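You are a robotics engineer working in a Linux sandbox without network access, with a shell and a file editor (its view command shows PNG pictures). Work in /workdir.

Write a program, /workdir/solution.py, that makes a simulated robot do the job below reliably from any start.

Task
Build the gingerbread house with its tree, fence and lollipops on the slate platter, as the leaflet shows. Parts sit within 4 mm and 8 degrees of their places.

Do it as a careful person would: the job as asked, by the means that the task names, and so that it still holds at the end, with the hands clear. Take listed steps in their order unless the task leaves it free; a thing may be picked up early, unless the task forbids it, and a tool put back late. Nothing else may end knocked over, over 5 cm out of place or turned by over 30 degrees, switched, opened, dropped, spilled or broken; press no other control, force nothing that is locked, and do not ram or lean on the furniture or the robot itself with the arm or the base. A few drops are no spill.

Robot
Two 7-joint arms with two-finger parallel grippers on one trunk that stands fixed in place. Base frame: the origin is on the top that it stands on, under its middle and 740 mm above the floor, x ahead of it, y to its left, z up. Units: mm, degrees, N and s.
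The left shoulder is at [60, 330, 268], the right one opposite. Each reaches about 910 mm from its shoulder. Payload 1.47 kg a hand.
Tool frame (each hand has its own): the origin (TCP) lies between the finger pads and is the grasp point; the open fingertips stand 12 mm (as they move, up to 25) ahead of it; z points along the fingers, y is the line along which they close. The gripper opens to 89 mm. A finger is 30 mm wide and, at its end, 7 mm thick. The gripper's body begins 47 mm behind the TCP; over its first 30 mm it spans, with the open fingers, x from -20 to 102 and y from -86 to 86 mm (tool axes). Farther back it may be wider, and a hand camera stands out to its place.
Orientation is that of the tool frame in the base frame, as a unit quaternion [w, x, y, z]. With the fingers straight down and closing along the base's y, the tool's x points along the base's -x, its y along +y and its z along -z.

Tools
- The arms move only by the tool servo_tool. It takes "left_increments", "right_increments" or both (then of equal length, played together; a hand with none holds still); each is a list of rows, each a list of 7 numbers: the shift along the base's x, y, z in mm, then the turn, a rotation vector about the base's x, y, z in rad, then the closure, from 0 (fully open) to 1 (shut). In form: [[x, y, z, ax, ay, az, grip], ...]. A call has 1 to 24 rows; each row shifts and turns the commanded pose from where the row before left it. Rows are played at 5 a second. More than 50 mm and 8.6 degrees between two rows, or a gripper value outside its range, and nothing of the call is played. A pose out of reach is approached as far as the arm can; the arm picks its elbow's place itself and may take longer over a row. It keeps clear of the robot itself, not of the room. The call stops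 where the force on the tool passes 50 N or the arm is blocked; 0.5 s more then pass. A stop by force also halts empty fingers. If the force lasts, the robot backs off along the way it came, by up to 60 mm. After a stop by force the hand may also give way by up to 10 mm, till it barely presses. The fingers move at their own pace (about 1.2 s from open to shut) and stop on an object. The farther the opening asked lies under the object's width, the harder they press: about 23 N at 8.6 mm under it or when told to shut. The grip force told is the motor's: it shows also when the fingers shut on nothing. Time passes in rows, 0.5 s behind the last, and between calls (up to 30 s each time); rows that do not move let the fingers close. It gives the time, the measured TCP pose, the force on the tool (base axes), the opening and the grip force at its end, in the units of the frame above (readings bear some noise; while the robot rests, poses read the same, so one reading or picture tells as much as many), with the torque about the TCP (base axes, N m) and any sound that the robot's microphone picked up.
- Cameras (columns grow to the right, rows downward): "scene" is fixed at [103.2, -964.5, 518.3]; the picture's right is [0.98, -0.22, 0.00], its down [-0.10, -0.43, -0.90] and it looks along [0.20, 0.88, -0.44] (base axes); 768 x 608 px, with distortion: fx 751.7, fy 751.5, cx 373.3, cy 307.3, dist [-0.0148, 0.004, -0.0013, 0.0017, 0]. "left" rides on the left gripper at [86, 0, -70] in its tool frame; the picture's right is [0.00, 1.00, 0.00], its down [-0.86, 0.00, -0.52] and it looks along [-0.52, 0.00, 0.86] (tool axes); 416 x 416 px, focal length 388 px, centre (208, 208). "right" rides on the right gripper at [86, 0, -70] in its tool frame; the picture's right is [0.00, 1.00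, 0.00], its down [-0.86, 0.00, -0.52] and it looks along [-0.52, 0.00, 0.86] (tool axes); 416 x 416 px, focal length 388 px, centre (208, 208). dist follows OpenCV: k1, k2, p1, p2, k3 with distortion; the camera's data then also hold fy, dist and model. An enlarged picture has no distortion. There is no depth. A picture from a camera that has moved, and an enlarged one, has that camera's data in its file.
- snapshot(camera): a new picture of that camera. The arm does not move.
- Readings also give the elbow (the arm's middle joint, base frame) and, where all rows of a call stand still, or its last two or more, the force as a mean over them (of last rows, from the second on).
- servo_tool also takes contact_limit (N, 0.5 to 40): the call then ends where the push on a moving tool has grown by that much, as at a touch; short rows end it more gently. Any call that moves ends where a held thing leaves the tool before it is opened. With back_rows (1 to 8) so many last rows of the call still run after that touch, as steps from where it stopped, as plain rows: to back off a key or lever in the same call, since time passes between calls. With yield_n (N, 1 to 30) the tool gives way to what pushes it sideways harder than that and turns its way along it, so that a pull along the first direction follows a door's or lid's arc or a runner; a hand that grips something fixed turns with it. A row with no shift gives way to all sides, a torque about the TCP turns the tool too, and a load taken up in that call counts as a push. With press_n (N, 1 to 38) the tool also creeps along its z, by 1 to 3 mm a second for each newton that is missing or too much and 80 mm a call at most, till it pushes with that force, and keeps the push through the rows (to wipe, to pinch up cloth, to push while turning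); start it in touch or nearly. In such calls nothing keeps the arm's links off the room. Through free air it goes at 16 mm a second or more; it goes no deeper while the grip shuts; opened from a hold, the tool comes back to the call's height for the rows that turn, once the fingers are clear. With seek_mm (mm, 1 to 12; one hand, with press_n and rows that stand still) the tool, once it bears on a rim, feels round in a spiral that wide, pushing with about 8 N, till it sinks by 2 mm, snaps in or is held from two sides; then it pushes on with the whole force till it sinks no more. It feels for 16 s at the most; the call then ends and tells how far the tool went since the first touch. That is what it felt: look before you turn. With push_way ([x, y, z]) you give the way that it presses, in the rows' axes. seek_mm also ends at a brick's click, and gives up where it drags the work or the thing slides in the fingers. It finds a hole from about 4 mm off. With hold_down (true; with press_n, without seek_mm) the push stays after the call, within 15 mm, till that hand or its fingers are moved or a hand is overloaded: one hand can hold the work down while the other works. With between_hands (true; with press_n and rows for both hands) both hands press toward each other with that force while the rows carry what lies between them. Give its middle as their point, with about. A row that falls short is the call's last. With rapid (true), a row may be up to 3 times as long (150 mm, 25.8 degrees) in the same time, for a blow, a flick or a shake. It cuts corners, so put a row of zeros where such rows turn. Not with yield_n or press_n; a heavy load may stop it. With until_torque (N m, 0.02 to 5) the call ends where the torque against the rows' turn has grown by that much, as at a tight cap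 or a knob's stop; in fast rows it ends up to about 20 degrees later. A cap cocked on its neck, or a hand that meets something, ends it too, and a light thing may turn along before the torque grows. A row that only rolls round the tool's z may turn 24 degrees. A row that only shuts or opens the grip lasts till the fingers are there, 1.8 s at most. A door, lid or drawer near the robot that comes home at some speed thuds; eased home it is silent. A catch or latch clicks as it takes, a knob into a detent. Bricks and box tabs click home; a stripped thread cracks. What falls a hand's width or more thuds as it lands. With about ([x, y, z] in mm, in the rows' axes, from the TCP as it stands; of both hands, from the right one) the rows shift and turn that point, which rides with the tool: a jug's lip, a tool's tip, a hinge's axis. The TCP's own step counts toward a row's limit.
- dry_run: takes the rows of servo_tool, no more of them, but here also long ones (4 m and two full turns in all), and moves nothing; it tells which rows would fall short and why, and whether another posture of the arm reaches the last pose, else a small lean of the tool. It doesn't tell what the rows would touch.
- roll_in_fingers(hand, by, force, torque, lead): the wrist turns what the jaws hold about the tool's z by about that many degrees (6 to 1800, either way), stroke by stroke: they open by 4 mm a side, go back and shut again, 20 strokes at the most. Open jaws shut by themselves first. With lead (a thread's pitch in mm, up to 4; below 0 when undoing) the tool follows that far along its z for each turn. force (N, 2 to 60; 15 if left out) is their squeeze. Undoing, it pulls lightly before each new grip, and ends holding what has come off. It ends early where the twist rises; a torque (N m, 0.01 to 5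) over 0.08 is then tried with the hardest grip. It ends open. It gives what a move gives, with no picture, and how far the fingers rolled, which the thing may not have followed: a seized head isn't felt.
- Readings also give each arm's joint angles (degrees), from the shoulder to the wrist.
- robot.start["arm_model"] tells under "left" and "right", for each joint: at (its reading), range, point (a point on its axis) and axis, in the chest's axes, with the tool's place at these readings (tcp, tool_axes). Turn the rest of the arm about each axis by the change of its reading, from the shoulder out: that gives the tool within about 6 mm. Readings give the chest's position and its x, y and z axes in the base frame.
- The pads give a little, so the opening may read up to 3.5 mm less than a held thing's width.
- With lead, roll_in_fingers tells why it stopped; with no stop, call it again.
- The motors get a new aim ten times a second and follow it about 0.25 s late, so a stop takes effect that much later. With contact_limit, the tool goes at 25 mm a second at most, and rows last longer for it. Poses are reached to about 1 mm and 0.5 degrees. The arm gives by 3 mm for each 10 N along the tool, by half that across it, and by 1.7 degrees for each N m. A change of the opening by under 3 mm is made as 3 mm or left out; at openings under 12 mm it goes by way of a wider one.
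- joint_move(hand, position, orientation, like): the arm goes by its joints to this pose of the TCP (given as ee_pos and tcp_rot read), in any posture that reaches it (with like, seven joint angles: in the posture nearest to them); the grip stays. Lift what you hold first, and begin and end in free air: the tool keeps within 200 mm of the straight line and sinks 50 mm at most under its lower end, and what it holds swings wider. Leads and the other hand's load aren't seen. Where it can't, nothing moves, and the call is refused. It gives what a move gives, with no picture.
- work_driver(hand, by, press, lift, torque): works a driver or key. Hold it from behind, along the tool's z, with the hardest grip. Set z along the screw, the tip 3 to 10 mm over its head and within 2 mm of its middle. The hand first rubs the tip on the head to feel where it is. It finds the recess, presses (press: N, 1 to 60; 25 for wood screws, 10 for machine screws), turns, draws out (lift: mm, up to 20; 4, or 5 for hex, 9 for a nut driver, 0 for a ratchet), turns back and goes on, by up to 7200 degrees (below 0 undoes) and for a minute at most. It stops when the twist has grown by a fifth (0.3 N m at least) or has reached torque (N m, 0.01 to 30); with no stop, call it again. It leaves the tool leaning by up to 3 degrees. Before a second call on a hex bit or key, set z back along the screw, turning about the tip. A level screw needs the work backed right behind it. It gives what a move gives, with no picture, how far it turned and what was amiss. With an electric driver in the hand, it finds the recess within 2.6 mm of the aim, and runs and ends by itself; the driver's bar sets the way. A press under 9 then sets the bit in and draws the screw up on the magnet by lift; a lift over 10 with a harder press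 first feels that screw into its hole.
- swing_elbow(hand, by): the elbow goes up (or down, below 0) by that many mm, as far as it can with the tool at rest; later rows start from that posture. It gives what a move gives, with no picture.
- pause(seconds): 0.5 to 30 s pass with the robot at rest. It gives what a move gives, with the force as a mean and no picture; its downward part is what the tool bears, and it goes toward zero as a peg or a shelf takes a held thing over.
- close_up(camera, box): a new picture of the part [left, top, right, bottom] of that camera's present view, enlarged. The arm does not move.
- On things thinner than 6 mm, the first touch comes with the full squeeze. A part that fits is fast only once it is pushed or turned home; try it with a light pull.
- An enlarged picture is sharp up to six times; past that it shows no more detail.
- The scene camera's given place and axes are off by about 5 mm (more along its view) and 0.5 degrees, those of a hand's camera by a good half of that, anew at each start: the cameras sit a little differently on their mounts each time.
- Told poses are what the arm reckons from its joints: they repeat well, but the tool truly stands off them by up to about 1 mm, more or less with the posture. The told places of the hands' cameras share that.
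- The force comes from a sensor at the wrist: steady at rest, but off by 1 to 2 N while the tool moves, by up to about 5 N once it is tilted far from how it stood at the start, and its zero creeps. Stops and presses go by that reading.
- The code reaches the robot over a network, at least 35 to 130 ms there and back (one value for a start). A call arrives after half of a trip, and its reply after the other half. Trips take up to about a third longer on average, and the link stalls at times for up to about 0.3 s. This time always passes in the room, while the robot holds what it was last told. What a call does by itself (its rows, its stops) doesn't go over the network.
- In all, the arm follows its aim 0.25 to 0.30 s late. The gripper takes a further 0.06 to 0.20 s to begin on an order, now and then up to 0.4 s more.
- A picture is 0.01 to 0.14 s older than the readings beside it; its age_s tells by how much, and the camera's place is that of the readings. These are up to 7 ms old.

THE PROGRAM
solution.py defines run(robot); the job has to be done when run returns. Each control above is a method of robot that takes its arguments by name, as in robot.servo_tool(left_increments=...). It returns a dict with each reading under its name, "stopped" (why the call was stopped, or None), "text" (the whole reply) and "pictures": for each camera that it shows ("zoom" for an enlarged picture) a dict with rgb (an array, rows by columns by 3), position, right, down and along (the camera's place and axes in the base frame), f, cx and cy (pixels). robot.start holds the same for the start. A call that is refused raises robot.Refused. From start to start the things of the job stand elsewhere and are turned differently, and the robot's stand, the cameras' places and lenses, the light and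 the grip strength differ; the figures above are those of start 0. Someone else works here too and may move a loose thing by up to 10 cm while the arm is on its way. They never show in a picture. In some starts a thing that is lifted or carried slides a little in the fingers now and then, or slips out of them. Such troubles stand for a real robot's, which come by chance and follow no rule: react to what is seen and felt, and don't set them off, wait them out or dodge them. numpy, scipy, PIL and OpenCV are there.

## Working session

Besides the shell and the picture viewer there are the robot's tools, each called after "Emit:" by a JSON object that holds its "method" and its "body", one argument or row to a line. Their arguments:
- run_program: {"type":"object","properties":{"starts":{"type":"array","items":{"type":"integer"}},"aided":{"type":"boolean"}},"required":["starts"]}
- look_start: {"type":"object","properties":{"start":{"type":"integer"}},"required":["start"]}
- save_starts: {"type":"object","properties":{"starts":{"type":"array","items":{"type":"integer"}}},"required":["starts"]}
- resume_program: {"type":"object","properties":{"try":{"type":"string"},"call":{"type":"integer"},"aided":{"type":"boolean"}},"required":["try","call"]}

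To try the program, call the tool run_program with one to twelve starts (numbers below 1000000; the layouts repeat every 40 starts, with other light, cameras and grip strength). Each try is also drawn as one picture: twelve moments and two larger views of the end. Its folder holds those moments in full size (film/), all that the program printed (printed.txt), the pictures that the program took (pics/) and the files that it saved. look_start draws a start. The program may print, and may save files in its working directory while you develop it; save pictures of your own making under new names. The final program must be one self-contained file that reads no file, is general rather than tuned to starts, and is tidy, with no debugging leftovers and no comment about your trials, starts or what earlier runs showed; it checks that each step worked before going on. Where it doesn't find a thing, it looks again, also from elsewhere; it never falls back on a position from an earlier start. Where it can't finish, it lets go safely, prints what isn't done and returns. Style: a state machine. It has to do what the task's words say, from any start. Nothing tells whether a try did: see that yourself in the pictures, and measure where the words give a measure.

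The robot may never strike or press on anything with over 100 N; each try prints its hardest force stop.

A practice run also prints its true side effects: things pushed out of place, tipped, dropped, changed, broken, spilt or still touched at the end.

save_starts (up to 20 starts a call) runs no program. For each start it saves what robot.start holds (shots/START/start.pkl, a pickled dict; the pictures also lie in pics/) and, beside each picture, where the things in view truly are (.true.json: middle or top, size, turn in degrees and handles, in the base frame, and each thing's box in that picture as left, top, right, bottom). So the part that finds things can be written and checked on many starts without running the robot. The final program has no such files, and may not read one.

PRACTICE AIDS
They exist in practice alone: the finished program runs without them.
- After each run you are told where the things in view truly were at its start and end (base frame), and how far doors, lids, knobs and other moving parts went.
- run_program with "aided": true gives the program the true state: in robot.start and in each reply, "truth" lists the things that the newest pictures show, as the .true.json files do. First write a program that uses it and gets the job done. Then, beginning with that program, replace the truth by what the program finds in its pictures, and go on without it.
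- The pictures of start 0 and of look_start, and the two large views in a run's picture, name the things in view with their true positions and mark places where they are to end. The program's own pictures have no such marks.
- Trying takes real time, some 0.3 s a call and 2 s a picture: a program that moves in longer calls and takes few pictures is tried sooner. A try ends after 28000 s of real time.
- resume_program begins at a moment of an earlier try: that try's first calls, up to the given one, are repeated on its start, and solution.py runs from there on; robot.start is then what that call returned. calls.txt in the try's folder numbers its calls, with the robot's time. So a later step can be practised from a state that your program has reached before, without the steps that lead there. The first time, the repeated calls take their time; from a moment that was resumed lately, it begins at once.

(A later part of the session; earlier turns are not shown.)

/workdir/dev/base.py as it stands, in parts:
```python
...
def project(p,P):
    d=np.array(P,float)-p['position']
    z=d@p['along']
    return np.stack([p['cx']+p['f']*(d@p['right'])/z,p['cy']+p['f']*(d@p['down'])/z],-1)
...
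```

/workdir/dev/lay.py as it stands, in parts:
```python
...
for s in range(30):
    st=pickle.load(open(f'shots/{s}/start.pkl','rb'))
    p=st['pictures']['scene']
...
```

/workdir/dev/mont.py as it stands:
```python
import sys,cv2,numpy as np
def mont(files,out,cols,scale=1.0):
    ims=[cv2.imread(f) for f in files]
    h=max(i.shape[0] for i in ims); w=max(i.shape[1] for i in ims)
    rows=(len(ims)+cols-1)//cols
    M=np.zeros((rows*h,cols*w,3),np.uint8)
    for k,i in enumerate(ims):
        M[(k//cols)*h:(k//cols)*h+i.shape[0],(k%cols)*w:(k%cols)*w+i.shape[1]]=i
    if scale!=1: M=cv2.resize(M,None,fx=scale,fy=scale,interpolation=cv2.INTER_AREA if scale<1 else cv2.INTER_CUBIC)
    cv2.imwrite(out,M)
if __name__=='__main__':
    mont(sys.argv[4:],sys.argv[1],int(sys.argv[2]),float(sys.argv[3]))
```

Emit:
{"method": "run_program", "body": {
  "starts": [0],
  "aided": true
}}

```text
start 0: the program ran to its end; ended at 174 s after 168 calls; force stops 0; side effects: none; picture: runs/007_start0/film.png
truly, at the start (base frame, mm): slate platter middle [383.0, -109.0, 12.0], turned -90.0 degrees; gingerbread side wall middle [360.0, 117.0, 36.0], turned -96.0 degrees; gingerbread side wall middle [398.0, 113.0, 36.0], turned -96.0 degrees; gingerbread door gable middle [435.0, 108.0, 52.0], turned -96.0 degrees; gingerbread back gable middle [473.0, 104.0, 52.0], turned -96.0 degrees; gingerbread roof panel middle [109.0, 56.0, 11.0], turned -175.0 degrees; gingerbread roof panel middle [233.0, -358.0, 11.0], turned 91.0 degrees; striped candy stick middle [215.0, -131.0, 12.0], turned -21.0 degrees; forked tree biscuit middle [424.0, -332.0, 37.0], turned -90.0 degrees; pointed tree biscuit middle [462.0, -332.0, 45.0], turned -90.0 degrees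; fence biscuit middle [386.0, -332.0, 26.0], turned -90.0 degrees; orange lollipop middle [489.0, -454.0, 6.0], turned 160.0 degrees; orange lollipop middle [217.0, -240.0, 6.0], turned 144.0 degrees; gingerbread leaflet middle [626.0, -91.0, 133.0], turned -86.0 degrees; wall biscuit holder middle [416.0, 110.0, 9.0], turned -96.0 degrees; stick rest middle [215.0, -131.0, 6.0], turned -111.0 degrees
truly, at the end (base frame, mm): slate platter middle [383.0, -109.0, 12.0], turned -90.0 degrees; gingerbread side wall middle [402.0, 112.0, 36.0], turned -96.0 degrees; gingerbread door gable middle [440.0, 109.0, 52.0], turned -96.0 degrees; gingerbread back gable middle [487.0, 101.0, 51.0], turned -96.0 degrees; gingerbread roof panel middle [110.0, 55.0, 11.0], turned -171.0 degrees; gingerbread roof panel middle [233.0, -358.0, 11.0], turned 91.0 degrees; striped candy stick middle [215.0, -131.0, 12.0], turned -21.0 degrees; forked tree biscuit middle [424.0, -332.0, 37.0], turned -90.0 degrees; pointed tree biscuit middle [462.0, -331.0, 45.0], turned -90.0 degrees; fence biscuit middle [387.0, -332.0, 26.0], turned -90.0 degrees; orange lollipop middle [489.0, -454.0, 6.0], turned 160.0 degrees; orange lollipop middle [217.0, -240.0, 6.0], turned 144.0 degrees; garden biscuit holder middle [405.0, -332.0, 12.0], turned -90.0 degrees; stick rest middle [215.0, -131.0, 6.0], turned -111.0 degrees; gingerbread leaflet middle [626.0, -91.0, 133.0], turned -86.0 degrees; wall biscuit holder middle [422.0, 110.0, 9.0], turned -96.0 degrees
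32.1   52.8] ang err 0.00 None [] 0.7s [2.3, -6.3, -2.8, 158.1, -0.3, 28.3, -90.1] [0.1, -0.4, -0.3] 18.0
grip right 0 5.4 22.3 [385.7, -332.0, 53.0] [0.1, -0.1, -0.1] 141.3
move right [ 386. -332.  163.] -> [ 386.5 -332.3  162.8] ang err 0.00 None [] 2.0s [2.3, -23.2, -2.7, 150.9, -1.1, 52.4, -89.4] [0.0, 0.1, -0.2] 5.4
jmove right [ 330. -240.  260.] -> [ 330.  -239.6  259.8] ang 0.29 [ 18.4 -38.6  -0.  145.1  -0.   73.5 -11.6] [18.0, -38.6, 0.5, 145.1, 0.1, 73.5, -11.8] dt 2.3 None fkerr [-0.  -0.3  0. ]
fence [([330.0, -240.0, 232.0], -150.0, 0)] 5.4
jmove right [ 386. -332.  163.] -> [ 385.9 -332.   163.2] ang 0.20 [ -0.4 -23.5   0.  151.1  -0.   52.4 -90.4] [0.9, -23.6, -1.3, 151.2, -0.6, 52.3, -89.7] dt 2.9 None fkerr [-0.1 -0.3 -0.1]
move right [ 386. -332.   73.] -> [ 386.2 -332.1   72.9] ang err 0.24 None [] 1.8s [1.5, -10.3, -2.0, 157.6, -0.5, 32.6, -90.2] [0.1, 0.0, -0.1] 5.4
move right [ 386. -332.   53.] -> [ 386.5 -332.2   53. ] ang err 0.00 stopped in row 10 (right hand): the force on the tool changed by as much as was asked; the commanded pose now lies on the row's line, as far along as the tool got [] 2.1s [1.6, -6.3, -2.1, 158.2, -0.2, 28.0, -90.4] [0.2, -0.5, 0.4] 5.4
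grip right 18 18.0 0.1 [386.5, -332.2, 53.0] [0.2, -0.3, -0.1] 155.7
move right [ 386. -332.  163.] -> [ 385.3 -331.8  162.8] ang err 0.27 None [] 0.6s [1.8, -23.8, -2.1, 151.5, -0.9, 52.1, -89.7] [-0.2, 0.0, -0.3] 18.0
jmove right [ 260. -230.  120.] -> [ 259.5 -230.1  120.1] ang 0.34 [  26.6  -45.7   -0.   172.5   -0.    53.2 -153.4] [28.1, -46.1, -1.6, 172.8, -1.6, 53.1, -152.1] dt 2.0 None fkerr [-0.2  0.2 -0.4]
grip right 0 0.0 19.3 [259.5, -230.3, 120.0] [0.4, -0.3, -0.2] 160.3
move right [ 290 -270   40] -> [ 290.3 -270.2   40.1] ang err 0.11 None [] 0.5s [21.4, -21.9, -9.4, 175.4, -7.9, 26.3, -160.3] [0.1, 0.2, -0.1] 0.0
move right [ 290 -270   15] -> [ 290.7 -269.6   24.3] ang err 0.11 stopped in row 18 (right hand): the force on the tool changed by as much as was asked; the commanded pose now lies on the row's line, as far along as the tool got [] 1.3s [21.9, -16.3, -10.0, 175.4, -7.8, 20.9, -160.4] [0.2, 0.1, 0.6] 0.0
[290.7, -269.6, 24.4] [-0.4, -0.2, 0.3]
[290.7, -269.6, 24.3] [-1.7, -0.1, 3.2]
[290.7, -269.6, 24.3] [-2.6, -0.7, 6.8]
[290.7, -269.6, 24.3] [-3.9, -0.9, 10.0]
[290.7, -269.6, 24.3] [-5.3, -1.5, 13.5]
move right [ 290 -270  140] -> [ 289.5 -269.6  135.8] ang err 0.26 None [] 0.5s [22.3, -44.0, -8.5, 168.7, -7.2, 55.0, -159.6] [0.0, -0.4, 0.0] 0.0
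```

```bash
cd /workdir; head -48 runs/007_start0/printed.txt | sed -e 's/stopped in row/STOP/; s/(left hand).*got//' | cut -c1-200; python3 - <<'E'
import cv2,numpy as np
ims=[cv2.imread(f'/workdir/runs/007_start0/{k}.png')[::-1,::-1] for k in ['wall','door','back','roof','fork','spire']]
ims=[cv2.resize(i[250:1100,124:1124],None,fx=.6,fy=.6,interpolation=cv2.INTER_AREA) for i in ims]
o=[cv2.resize(cv2.imread(f'/workdir/runs/007_start0/{k}_own_{h}.png'),(300,300)) for k,h in [('wall','left'),('door','left'),('roof','left'),('fork','right'),('spire','right'),('fence','right')]]
cv2.imwrite('/workdir/dev/m2.png',np.vstack([np.hstack(ims[:3]),np.hstack(ims[3:]),np.hstack(o)]))
E
```

```text
jmove right [ 330.  -118.8  275. ] -> [ 329.9 -118.7  275.4] ang 0.31 [  9.5 -38.6   0.  154.9  56.3  66.7  74.2] [9.0, -38.6, 0.5, 154.9, 56.4, 67.0, 74.5] dt 2.2 None fkerr [-0.5 -0.  -0.7]
jmove left [360. 117. 160.] -> [360.  117.4 159.9] ang 0.18 [ 35.4 -14.3  -0.  143.8   0.   50.5 -60.6] [34.5, -14.5, 0.9, 144.0, 0.1, 50.3, -60.6] dt 2.2 None fkerr [-0.  -0.2  0.1]
grip left 18 17.7 0.0 [360.1, 117.2, 159.8] [0.2, -0.2, 0.0] 6.2
move left [360. 117.  70.] -> [359.8 116.8  70.2] ang err 0.16 None [] 0.9s [34.2, -2.3, 1.3, 149.4, -0.1, 32.8, -60.4] [-0.4, 0.9, 0.3] 17.7
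grip left 0 5.1 22.0 [359.8, 116.8, 70.2] [0.1, 0.7, 0.3] 9.2
move left [360. 117. 180.] -> [359.8 117.3 179.8] ang err 0.09 None [] 1.0s [33.9, -16.3, 1.5, 142.1, 0.4, 54.1, -60.8] [0.2, 0.3, -0.3] 5.1
jmove left [330.  40. 260.] -> [330.2  40.1 259.9] ang 0.00 [  47.   -15.2   -0.   127.4    0.    67.8 -133. ] [48.0, -15.2, -0.9, 127.4, -0.2, 67.7, -132.8] dt 2.3 None fkerr [ 0.1 -0.3  0.1]
wall [([330.0, 40.0, 226.0], -180.0, 0)] 5.1
jmove left [360. 117. 180.] -> [360.5 117.  179.6] ang 0.20 [ 35.4 -16.2   0.  141.9   0.   54.3 -60.6] [32.9, -16.1, 2.3, 141.9, 0.9, 54.2, -61.6] dt 2.8 None fkerr [-0.2  0.  -0.1]
move left [360. 117.  90.] -> [358.8 117.2  89.9] ang err 0.20 None [] 0.9s [32.7, -5.5, 2.7, 148.7, 0.5, 36.9, -61.3] [0.5, 0.1, -0.2] 5.1
move left [360. 117.  70.] -> [360.5 116.6  70.8] ang err 0.00 None [] 1.6s [32.6, -2.2, 2.8, 149.2, 0.3, 33.0, -61.2] [0.0, 0.6, 0.1] 5.1
grip left 18 18.0 0.1 [360.4, 116.6, 70.6] [0.0, 0.7, 0.2] 23.0
move left [360. 117. 180.] -> [359.9 117.3 180.2] ang err 0.23 None [] 0.5s [32.4, -16.3, 2.8, 142.0, 1.1, 54.2, -61.5] [0.1, 0.2, -0.1] 18.0
jmove left [435. 108. 191.] -> [434.9 108.2 190.7] ang 0.16 [ 30.6  -4.    0.  127.7   0.   56.2 -65.4] [30.1, -3.9, 0.5, 127.7, 0.1, 56.3, -65.5] dt 1.3 None fkerr [-0.1 -0.2 -0.1]
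grip left 18 18.0 0.0 [434.9, 108.1, 190.8] [-0.1, 0.2, 0.4] 26.3
move left [435. 108. 101.] -> [434.9 107.8 100.8] ang err 0.00 None [] 0.5s [29.7, 4.9, 0.9, 134.1, 0.0, 41.1, -65.3] [0.2, 0.0, 0.6] 18.0
grip left 0 5.1 21.4 [434.5, 108.0, 101.2] [0.0, 0.2, 0.2] 29.5
move left [435. 108. 211.] -> [435.  108.  211.2] ang err 0.00 None [] 1.3s [29.2, -5.2, 1.3, 125.6, 0.2, 59.7, -65.5] [0.2, 0.4, -0.3] 5.1
jmove left [330.  40. 260.] -> [329.6  39.8 259.3] ang 0.34 [  47.   -15.2   -0.   127.4    0.    67.8 -133. ] [46.0, -15.1, 1.0, 127.3, 0.2, 67.9, -132.9] dt 2.1 None fkerr [0.3 0.1 0.4]
door [([330.0, 40.0, 211.0], -180.0, 0)] 5.1
jmove left [435. 108. 211.] -> [435.2 108.7 210.5] ang 0.20 [ 30.6  -5.3   0.  125.7   0.   59.6 -65.4] [31.7, -5.2, -1.1, 125.7, -0.1, 59.7, -65.5] dt 2.7 None fkerr [-0.5 -0.1 -0.3]
move left [435. 108. 121.] -> [434.9 107.4 121.7] ang err 0.00 None [] 1.0s [31.4, 2.5, -0.6, 133.0, 0.0, 44.6, -65.5] [0.5, 0.0, -0.3] 5.1
move left [435. 108. 101.] -> [435.2 108.5 101. ] ang err 0.11 None [] 1.6s [31.1, 4.8, -0.6, 134.1, 0.2, 41.1, -65.8] [0.2, 0.3, 0.6] 5.1
grip left 18 18.0 0.0 [435.2, 108.6, 100.9] [0.4, 0.6, 0.2] 43.3
move left [435. 108. 211.] -> [434.8 108.6 211.3] ang err 0.23 None [] 0.5s [30.6, -5.4, -0.1, 125.8, 0.0, 59.5, -65.7] [0.6, 0.0, 0.8] 18.0
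jmove left [473. 104. 191.] -> [473.5 104.3 191. ] ang 0.23 [ 28.7   2.5   0.  120.4   0.   57.2 -67.3] [29.6, 2.6, -1.0, 120.1, 0.1, 57.4, -67.7] dt 1.0 None fkerr [ 0.2 -0.1  0.4]
grip left 18 18.0 0.0 [472.8, 104.1, 191.1] [-0.2, 0.3, 0.0] 46.4
move left [473. 104. 101.] -> [472.9 103.8 100.5] ang err 0.00 None [] 0.7s [29.1, 10.7, -0.4, 126.5, 0.2, 42.9, -67.7] [0.0, 0.1, 0.3] 18.0
grip left 0 5.1 21.3 [472.8, 103.9, 100.4] [0.1, 0.2, 0.1] 49.8
move left [473. 104. 211.] -> [473.1 104.  183.8] ang err 0.00 STOP 5 (left hand): the held thing left the tool; the commanded pose is now the measured one [] 0.8s [28.6, 3.0, 0.0, 120.9, 0.0, 56.1, -
jmove left [330.  40. 260.] -> [329.5  40.1 259.7] ang 0.16 [  47.   -15.2   -0.   127.4    0.    67.8 -133. ] [45.8, -15.3, 1.2, 127.6, 0.4, 67.6, -133.4] dt 2.0 None fkerr [-0.2 -0.4 -0.4]
back [] 0.0
jmove left [473. 104. 211.] -> [473.3 104.6 210.8] ang 0.11 [ 28.7   1.2   0.  118.4   0.   60.4 -67.3] [31.9, 1.2, -3.4, 118.5, 0.2, 60.3, -67.6] dt 2.6 None fkerr [-0.2  0.4 -0.3]
move left [473. 104. 121.] -> [472.6 104.  121.1] ang err 0.16 None [] 0.7s [31.4, 8.3, -2.8, 125.7, 0.7, 46.0, -68.0] [0.3, 0.3, 0.8] 0.0
move left [473. 104. 101.] -> [472.3 103.6 101.2] ang err 0.00 None [] 1.0s [31.3, 10.4, -2.6, 126.8, 0.9, 42.7, -68.1] [0.5, 0.1, 0.3] 0.0
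grip left 18 17.7 0.0 [472.1, 103.5, 101.3] [-0.8, 0.2, 0.5] 63.3
move left [473. 104. 211.] -> [472.9 104.1 210.3] ang err 0.00 None [] 0.8s [30.7, 1.2, -2.0, 118.6, 0.2, 60.2, -67.6] [0.1, 0.2, 0.2] 18.0
jmove left [109.  56. 122.] -> [108.4  56.6 121.6] ang 0.26 [ 79.8 -29.7  -0.  163.2   0.   46.5  -5.2] [78.3, -29.6, 1.7, 163.2, 1.3, 46.6, -6.1] dt 2.2 None fkerr [ 0.   0.1 -0.3]
grip left 34 34.0 0.0 [109.2, 56.2, 121.5] [0.4, 0.3, 0.2] 67.9
move left [109.  56.  32.] -> [109.3  56.2  32.2] ang err 0.11 None [] 1.0s [77.3, -10.2, 2.7, 167.5, 1.5, 22.9, -6.4] [0.3, 0.6, 0.5] 34.0
grip left 0 15.3 22.3 [109.3, 56.3, 32.0] [0.1, 0.2, 0.5] 71.1
move left [109.  56. 142.] -> [108.5  56.4 142.5] ang err 0.26 None [] 1.1s [78.4, -32.5, 1.6, 161.2, 1.2, 51.4, -6.1] [-0.2, 0.3, -0.4] 15.0
jmove left [330.  40. 225.] -> [330.2  40.1 225.1] ang 0.14 [ 47.  -13.7  -0.  131.8   0.   61.9 -43. ] [47.1, -13.6, -0.1, 131.7, -0.1, 62.0, -42.8] dt 1.6 None fkerr [ 0.2  0.2 -0.1]
roof [([330.0, 40.0, 204.0], -179.0, 0)] 15.0
jmove left [109.  56. 142.] -> [108.7  56.8 141.8] ang 0.34 [ 79.8 -32.5  -0.  161.3   0.   51.2  -5.2] [78.2, -32.6, 1.8, 161.4, 1.1, 51.2, -6.1] dt 2.1 None fkerr [ 0.2 -0.3  0. ]
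move left [109.  56.  52.] -> [109.4  55.5  51.6] ang err 0.11 None [] 0.8s [77.2, -15.1, 3.1, 167.1, 1.3, 28.1, -6.2] [0.2, 0.2, -0.1] 14.3
move left [109.  56.  32.] -> [109.6  55.7  35.9] ang err 0.11 STOP 10  [] 1.6s [76.9, -11.2, 3.3, 167.5, 1.2, 23.7, -6.1] [-0.2, 0.1, 0.2] 14.3
grip left 34 34.3 0.0 [109.5, 55.7, 35.9] [-0.1, 0.2, 0.4] 83.4
```

View /workdir/dev/m2.png

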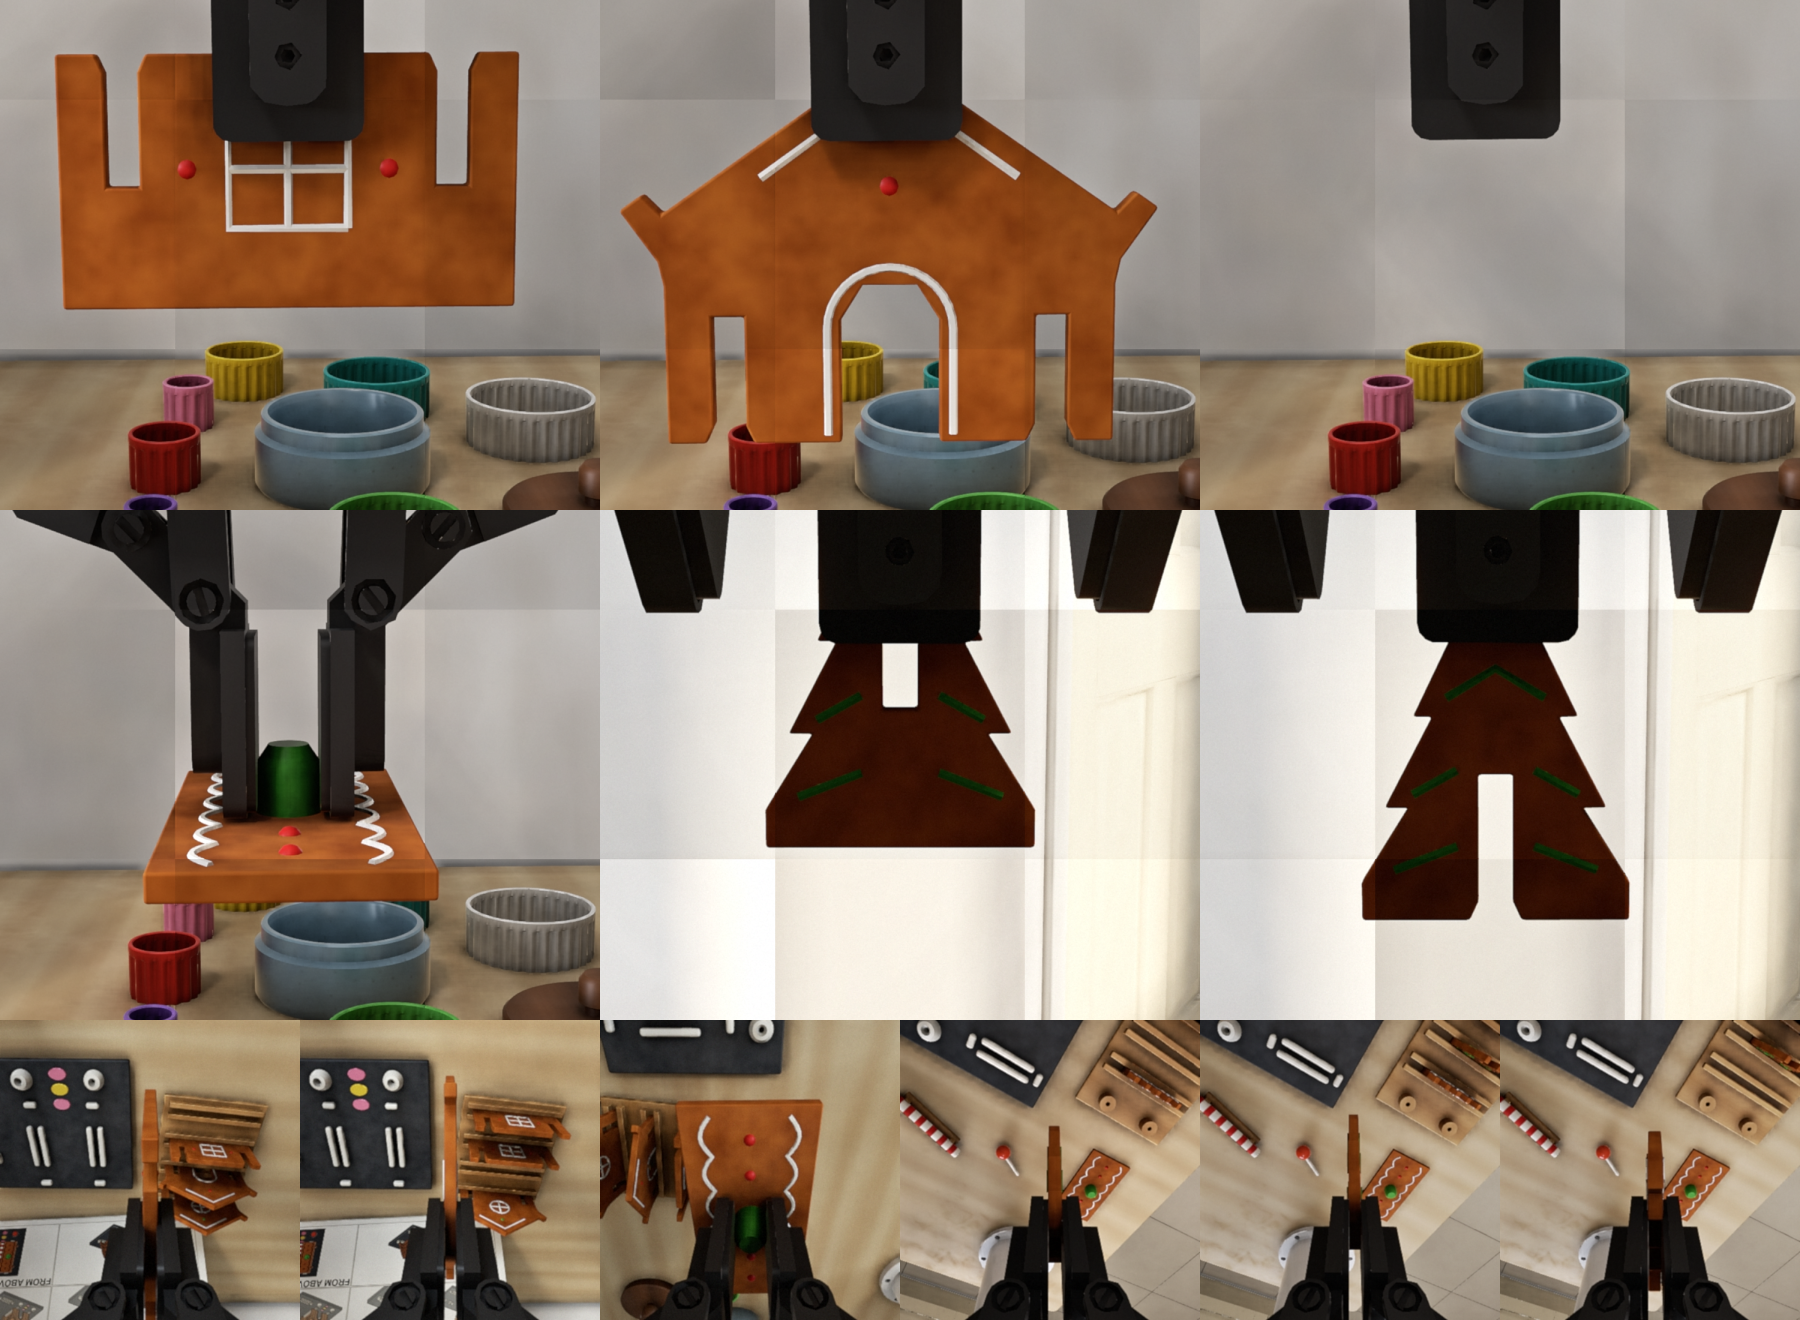

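```bash
cd /workdir; cat > dev/rect.py <<'E'
import sys; sys.path.insert(0,'dev')
from base import *
for name,W,H in(('wall',100,56),('door',118,87),('fork',56,58),('spire',56,74),('fence',70,35)):
    p=pickle.load(open(f'runs/007_start0/{name}.pkl','rb')); t,R=pickle.load(open(f'runs/007_start0/{name}_hand.pkl','rb'))
    sgn=np.sign((p['position']-t)@R[:,1])
    S=10; xs=np.arange(-70*S,70*S)/S; zs=np.arange(-5*S,105*S)/S
    X,Z=np.meshgrid(xs,zs)
    P=t+X[...,None]*R[:,0]+Z[...,None]*R[:,2]+sgn*2.4*R[:,1]
    uv=project(p,P).astype(np.float32)-0.5
    im=cv2.remap(p['rgb'],uv[...,0],uv[...,1],cv2.INTER_LINEAR).astype(float)+3
    m=((im[...,0]/im[...,1]>1.55)&(im[...,0]/im[...,2]>2.5)&(im[...,0]>15)).astype(np.uint8)
    if name=='door': m&=((im[...,1]/im[...,2]>1.7)|(Z<80))
    m=cv2.morphologyEx(m,cv2.MORPH_OPEN,np.ones((5,5),np.uint8))
    c=max(cv2.findContours(m,cv2.RETR_EXTERNAL,cv2.CHAIN_APPROX_NONE)[0],key=len)
    a=cv2.approxPolyDP(c,4,True)[:,0]/S+[-70,-5]
    c=c[:,0]/S+[-70,-5]
    zb=c[:,1].max(); bot=c[c[:,1]>zb-1.2]; k=np.polyfit(bot[:,0],bot[:,1],1) 
    bot=bot[np.abs(np.polyval(k,bot[:,0])-bot[:,1])<.25]; k=np.polyfit(bot[:,0],bot[:,1],1)
    th=np.arctan(k[0]); M=np.array([[np.cos(th),np.sin(th)],[np.sin(th),-np.cos(th)]])
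    a=(a-[0,k[1]])@M.T; c=(c-[0,k[1]])@M.T
    x0=(c[:,0].max()+c[:,0].min())/2
    print(name,'w',np.ptp(c[:,0]).round(1),'x0',x0.round(1),'zb',k[1].round(1),np.degrees(th).round(2)); print([tuple(float(v) for v in r) for r in (a-[x0,0]).round(1)])
E
python3 dev/rect.py
```

```text
wall w 100.7 x0 2.6 zb 63.7 0.15
[(-50.3, 55.7), (-50.0, 0.1), (50.3, 0.3), (50.1, 56.0), (41.9, 56.2), (41.1, 55.7), (39.6, 52.5), (39.6, 28.0), (38.8, 27.3), (33.0, 27.3), (32.5, 27.8), (32.5, 52.2), (30.9, 55.7), (28.0, 56.2), (16.5, 56.1), (16.4, 40.4), (14.1, 37.3), (14.1, 17.2), (-13.2, 16.7), (-14.3, 17.7), (-14.1, 37.2), (-16.2, 39.0), (-16.7, 40.7), (-16.8, 56.0), (-30.4, 56.1), (-31.1, 55.5), (-32.5, 52.4), (-32.5, 27.7), (-33.1, 27.2), (-38.6, 27.2), (-39.6, 28.1), (-39.7, 52.3), (-41.0, 55.3), (-41.8, 56.1)]
door w 118.2 x0 1.6 zb 94.9 0.28
[(-59.1, 53.4), (-51.5, 42.0), (-50.2, 36.3), (-50.0, 0.0), (-42.1, -0.0), (-41.3, 0.8), (-39.5, 5.2), (-39.6, 29.0), (-33.2, 29.3), (-32.5, 28.6), (-32.6, 3.9), (-30.7, 0.3), (-11.5, 0.1), (-11.1, 1.8), (-11.1, 28.4), (-6.0, 36.5), (6.1, 36.5), (11.2, 28.4), (10.8, 19.6), (11.5, 0.2), (26.3, -0.5), (31.7, 0.5), (33.1, 3.4), (32.6, 4.8), (32.6, 28.7), (33.4, 29.4), (39.2, 29.5), (39.7, 26.0), (39.7, 5.0), (42.2, 0.2), (50.4, 0.2), (50.3, 36.4), (51.7, 42.2), (59.1, 52.8), (59.1, 53.6), (54.8, 56.6), (53.7, 56.7), (50.3, 53.3), (48.8, 53.4), (17.4, 75.4), (16.5, 70.4), (29.2, 61.1), (28.0, 59.6), (15.0, 68.8), (-12.6, 68.4), (-14.1, 69.0), (-27.9, 59.4), (-29.0, 60.8), (-28.6, 61.6), (-15.8, 70.7), (-16.2, 75.8), (-49.1, 53.0), (-50.1, 53.0), (-53.7, 56.6), (-55.2, 56.2)]
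fork w 55.5 x0 -0.3 zb 68.7 -0.12
[(-13.0, 42.4), (-22.3, 24.5), (-22.2, 24.0), (-18.5, 24.0), (-18.0, 23.4), (-27.7, 7.7), (-27.7, 0.2), (27.6, 0.1), (27.8, 7.6), (18.1, 23.2), (18.5, 23.9), (22.3, 24.0), (13.1, 42.2), (4.0, 42.3), (3.9, 29.8), (3.3, 29.0), (1.7, 28.9), (-3.0, 29.0), (-3.8, 29.7), (-3.9, 42.2)]
spire w 55.6 x0 0.2 zb 84.4 0.14
[(9.3, 58.0), (-9.4, 57.7), (-16.4, 43.5), (-15.9, 43.0), (-13.6, 43.0), (-13.1, 42.1), (-22.4, 24.5), (-18.7, 24.0), (-18.2, 23.4), (-27.7, 7.8), (-27.5, 0.1), (-7.1, -0.1), (-5.4, 0.4), (-3.8, 4.3), (-3.9, 30.4), (-3.1, 31.0), (3.0, 31.1), (3.8, 30.3), (3.9, 4.1), (5.4, 0.5), (6.2, -0.0), (27.7, 0.2), (27.8, 7.7), (18.1, 23.3), (18.5, 24.0), (22.1, 24.0), (22.2, 24.7), (13.0, 42.2), (13.3, 43.0), (16.3, 43.1)]
fence w 69.7 x0 -0.5 zb 45.6 0.34
[(-34.8, 27.5), (-34.4, -0.0), (34.7, 0.4), (34.8, 27.5), (28.5, 34.0), (27.3, 33.9), (21.0, 27.9), (16.5, 31.5), (16.8, 26.2), (15.8, 20.8), (27.0, 20.7), (27.1, 29.5), (29.1, 29.9), (29.3, 20.8), (32.2, 20.7), (32.4, 18.8), (29.2, 18.4), (28.9, 9.3), (27.1, 9.7), (27.0, 18.4), (15.2, 18.6), (15.2, 9.9), (13.6, 9.4), (13.0, 11.6), (13.0, 18.6), (1.0, 18.6), (1.1, 9.5), (-1.1, 9.6), (-1.0, 18.6), (-13.0, 18.5), (-12.9, 9.6), (-14.6, 9.3), (-15.1, 10.0), (-15.2, 18.6), (-27.1, 18.5), (-27.0, 9.8), (-28.7, 9.3), (-29.2, 18.5), (-32.2, 18.6), (-32.5, 19.6), (-32.2, 20.7), (-29.2, 20.7), (-29.1, 29.6), (-27.2, 29.5), (-27.0, 20.7), (-15.7, 20.7), (-16.3, 22.6), (-16.1, 31.8), (-20.0, 28.3), (-21.1, 28.0), (-27.3, 34.0), (-28.2, 34.1)]
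```

```bash
cd /workdir; cat > dev/grid.py <<'E'
import sys; sys.path.insert(0,'dev')
from base import *
out=[]
for s,box in((26,(130,330,520,608)),(5,(60,180,400,420)),(1,(0,230,340,480)),(11,(400,60,768,330))):
    p=pickle.load(open(f'shots/{s}/start.pkl','rb'))['pictures']['scene']
    k=2.4
    im=cv2.resize(p['rgb'][:,:,::-1],None,fx=k,fy=k,interpolation=cv2.INTER_CUBIC)
    if s in(26,):
        for x in range(-100,101,50):
            for y in (-50,0,50):
                u=project(p,[x,y,100])*k; cv2.circle(im,tuple(u.astype(int)),3,(0,255,0),-1); cv2.putText(im,f'{x},{y}',tuple(u.astype(int)),0,.4,(0,255,255))
    else:
        for x in range(-150,101,50):
            for z in range(0,301,50):
                u=project(p,[x,0,z])*k; cv2.circle(im,tuple(u.astype(int)),3,(0,255,0),-1); cv2.putText(im,f'{x},{z}',tuple(u.astype(int)),0,.4,(0,0,255))
    b=(np.array(box)*k).astype(int)
    cv2.imwrite(f'dev/g{s}.png',im[b[1]:b[3],b[0]:b[2]])
E
python3 dev/grid.py; python3 dev/mont.py dev/m1.png 2 0.85 dev/g26.png dev/g5.png dev/g1.png dev/g11.png
```

```text
(no output)
```

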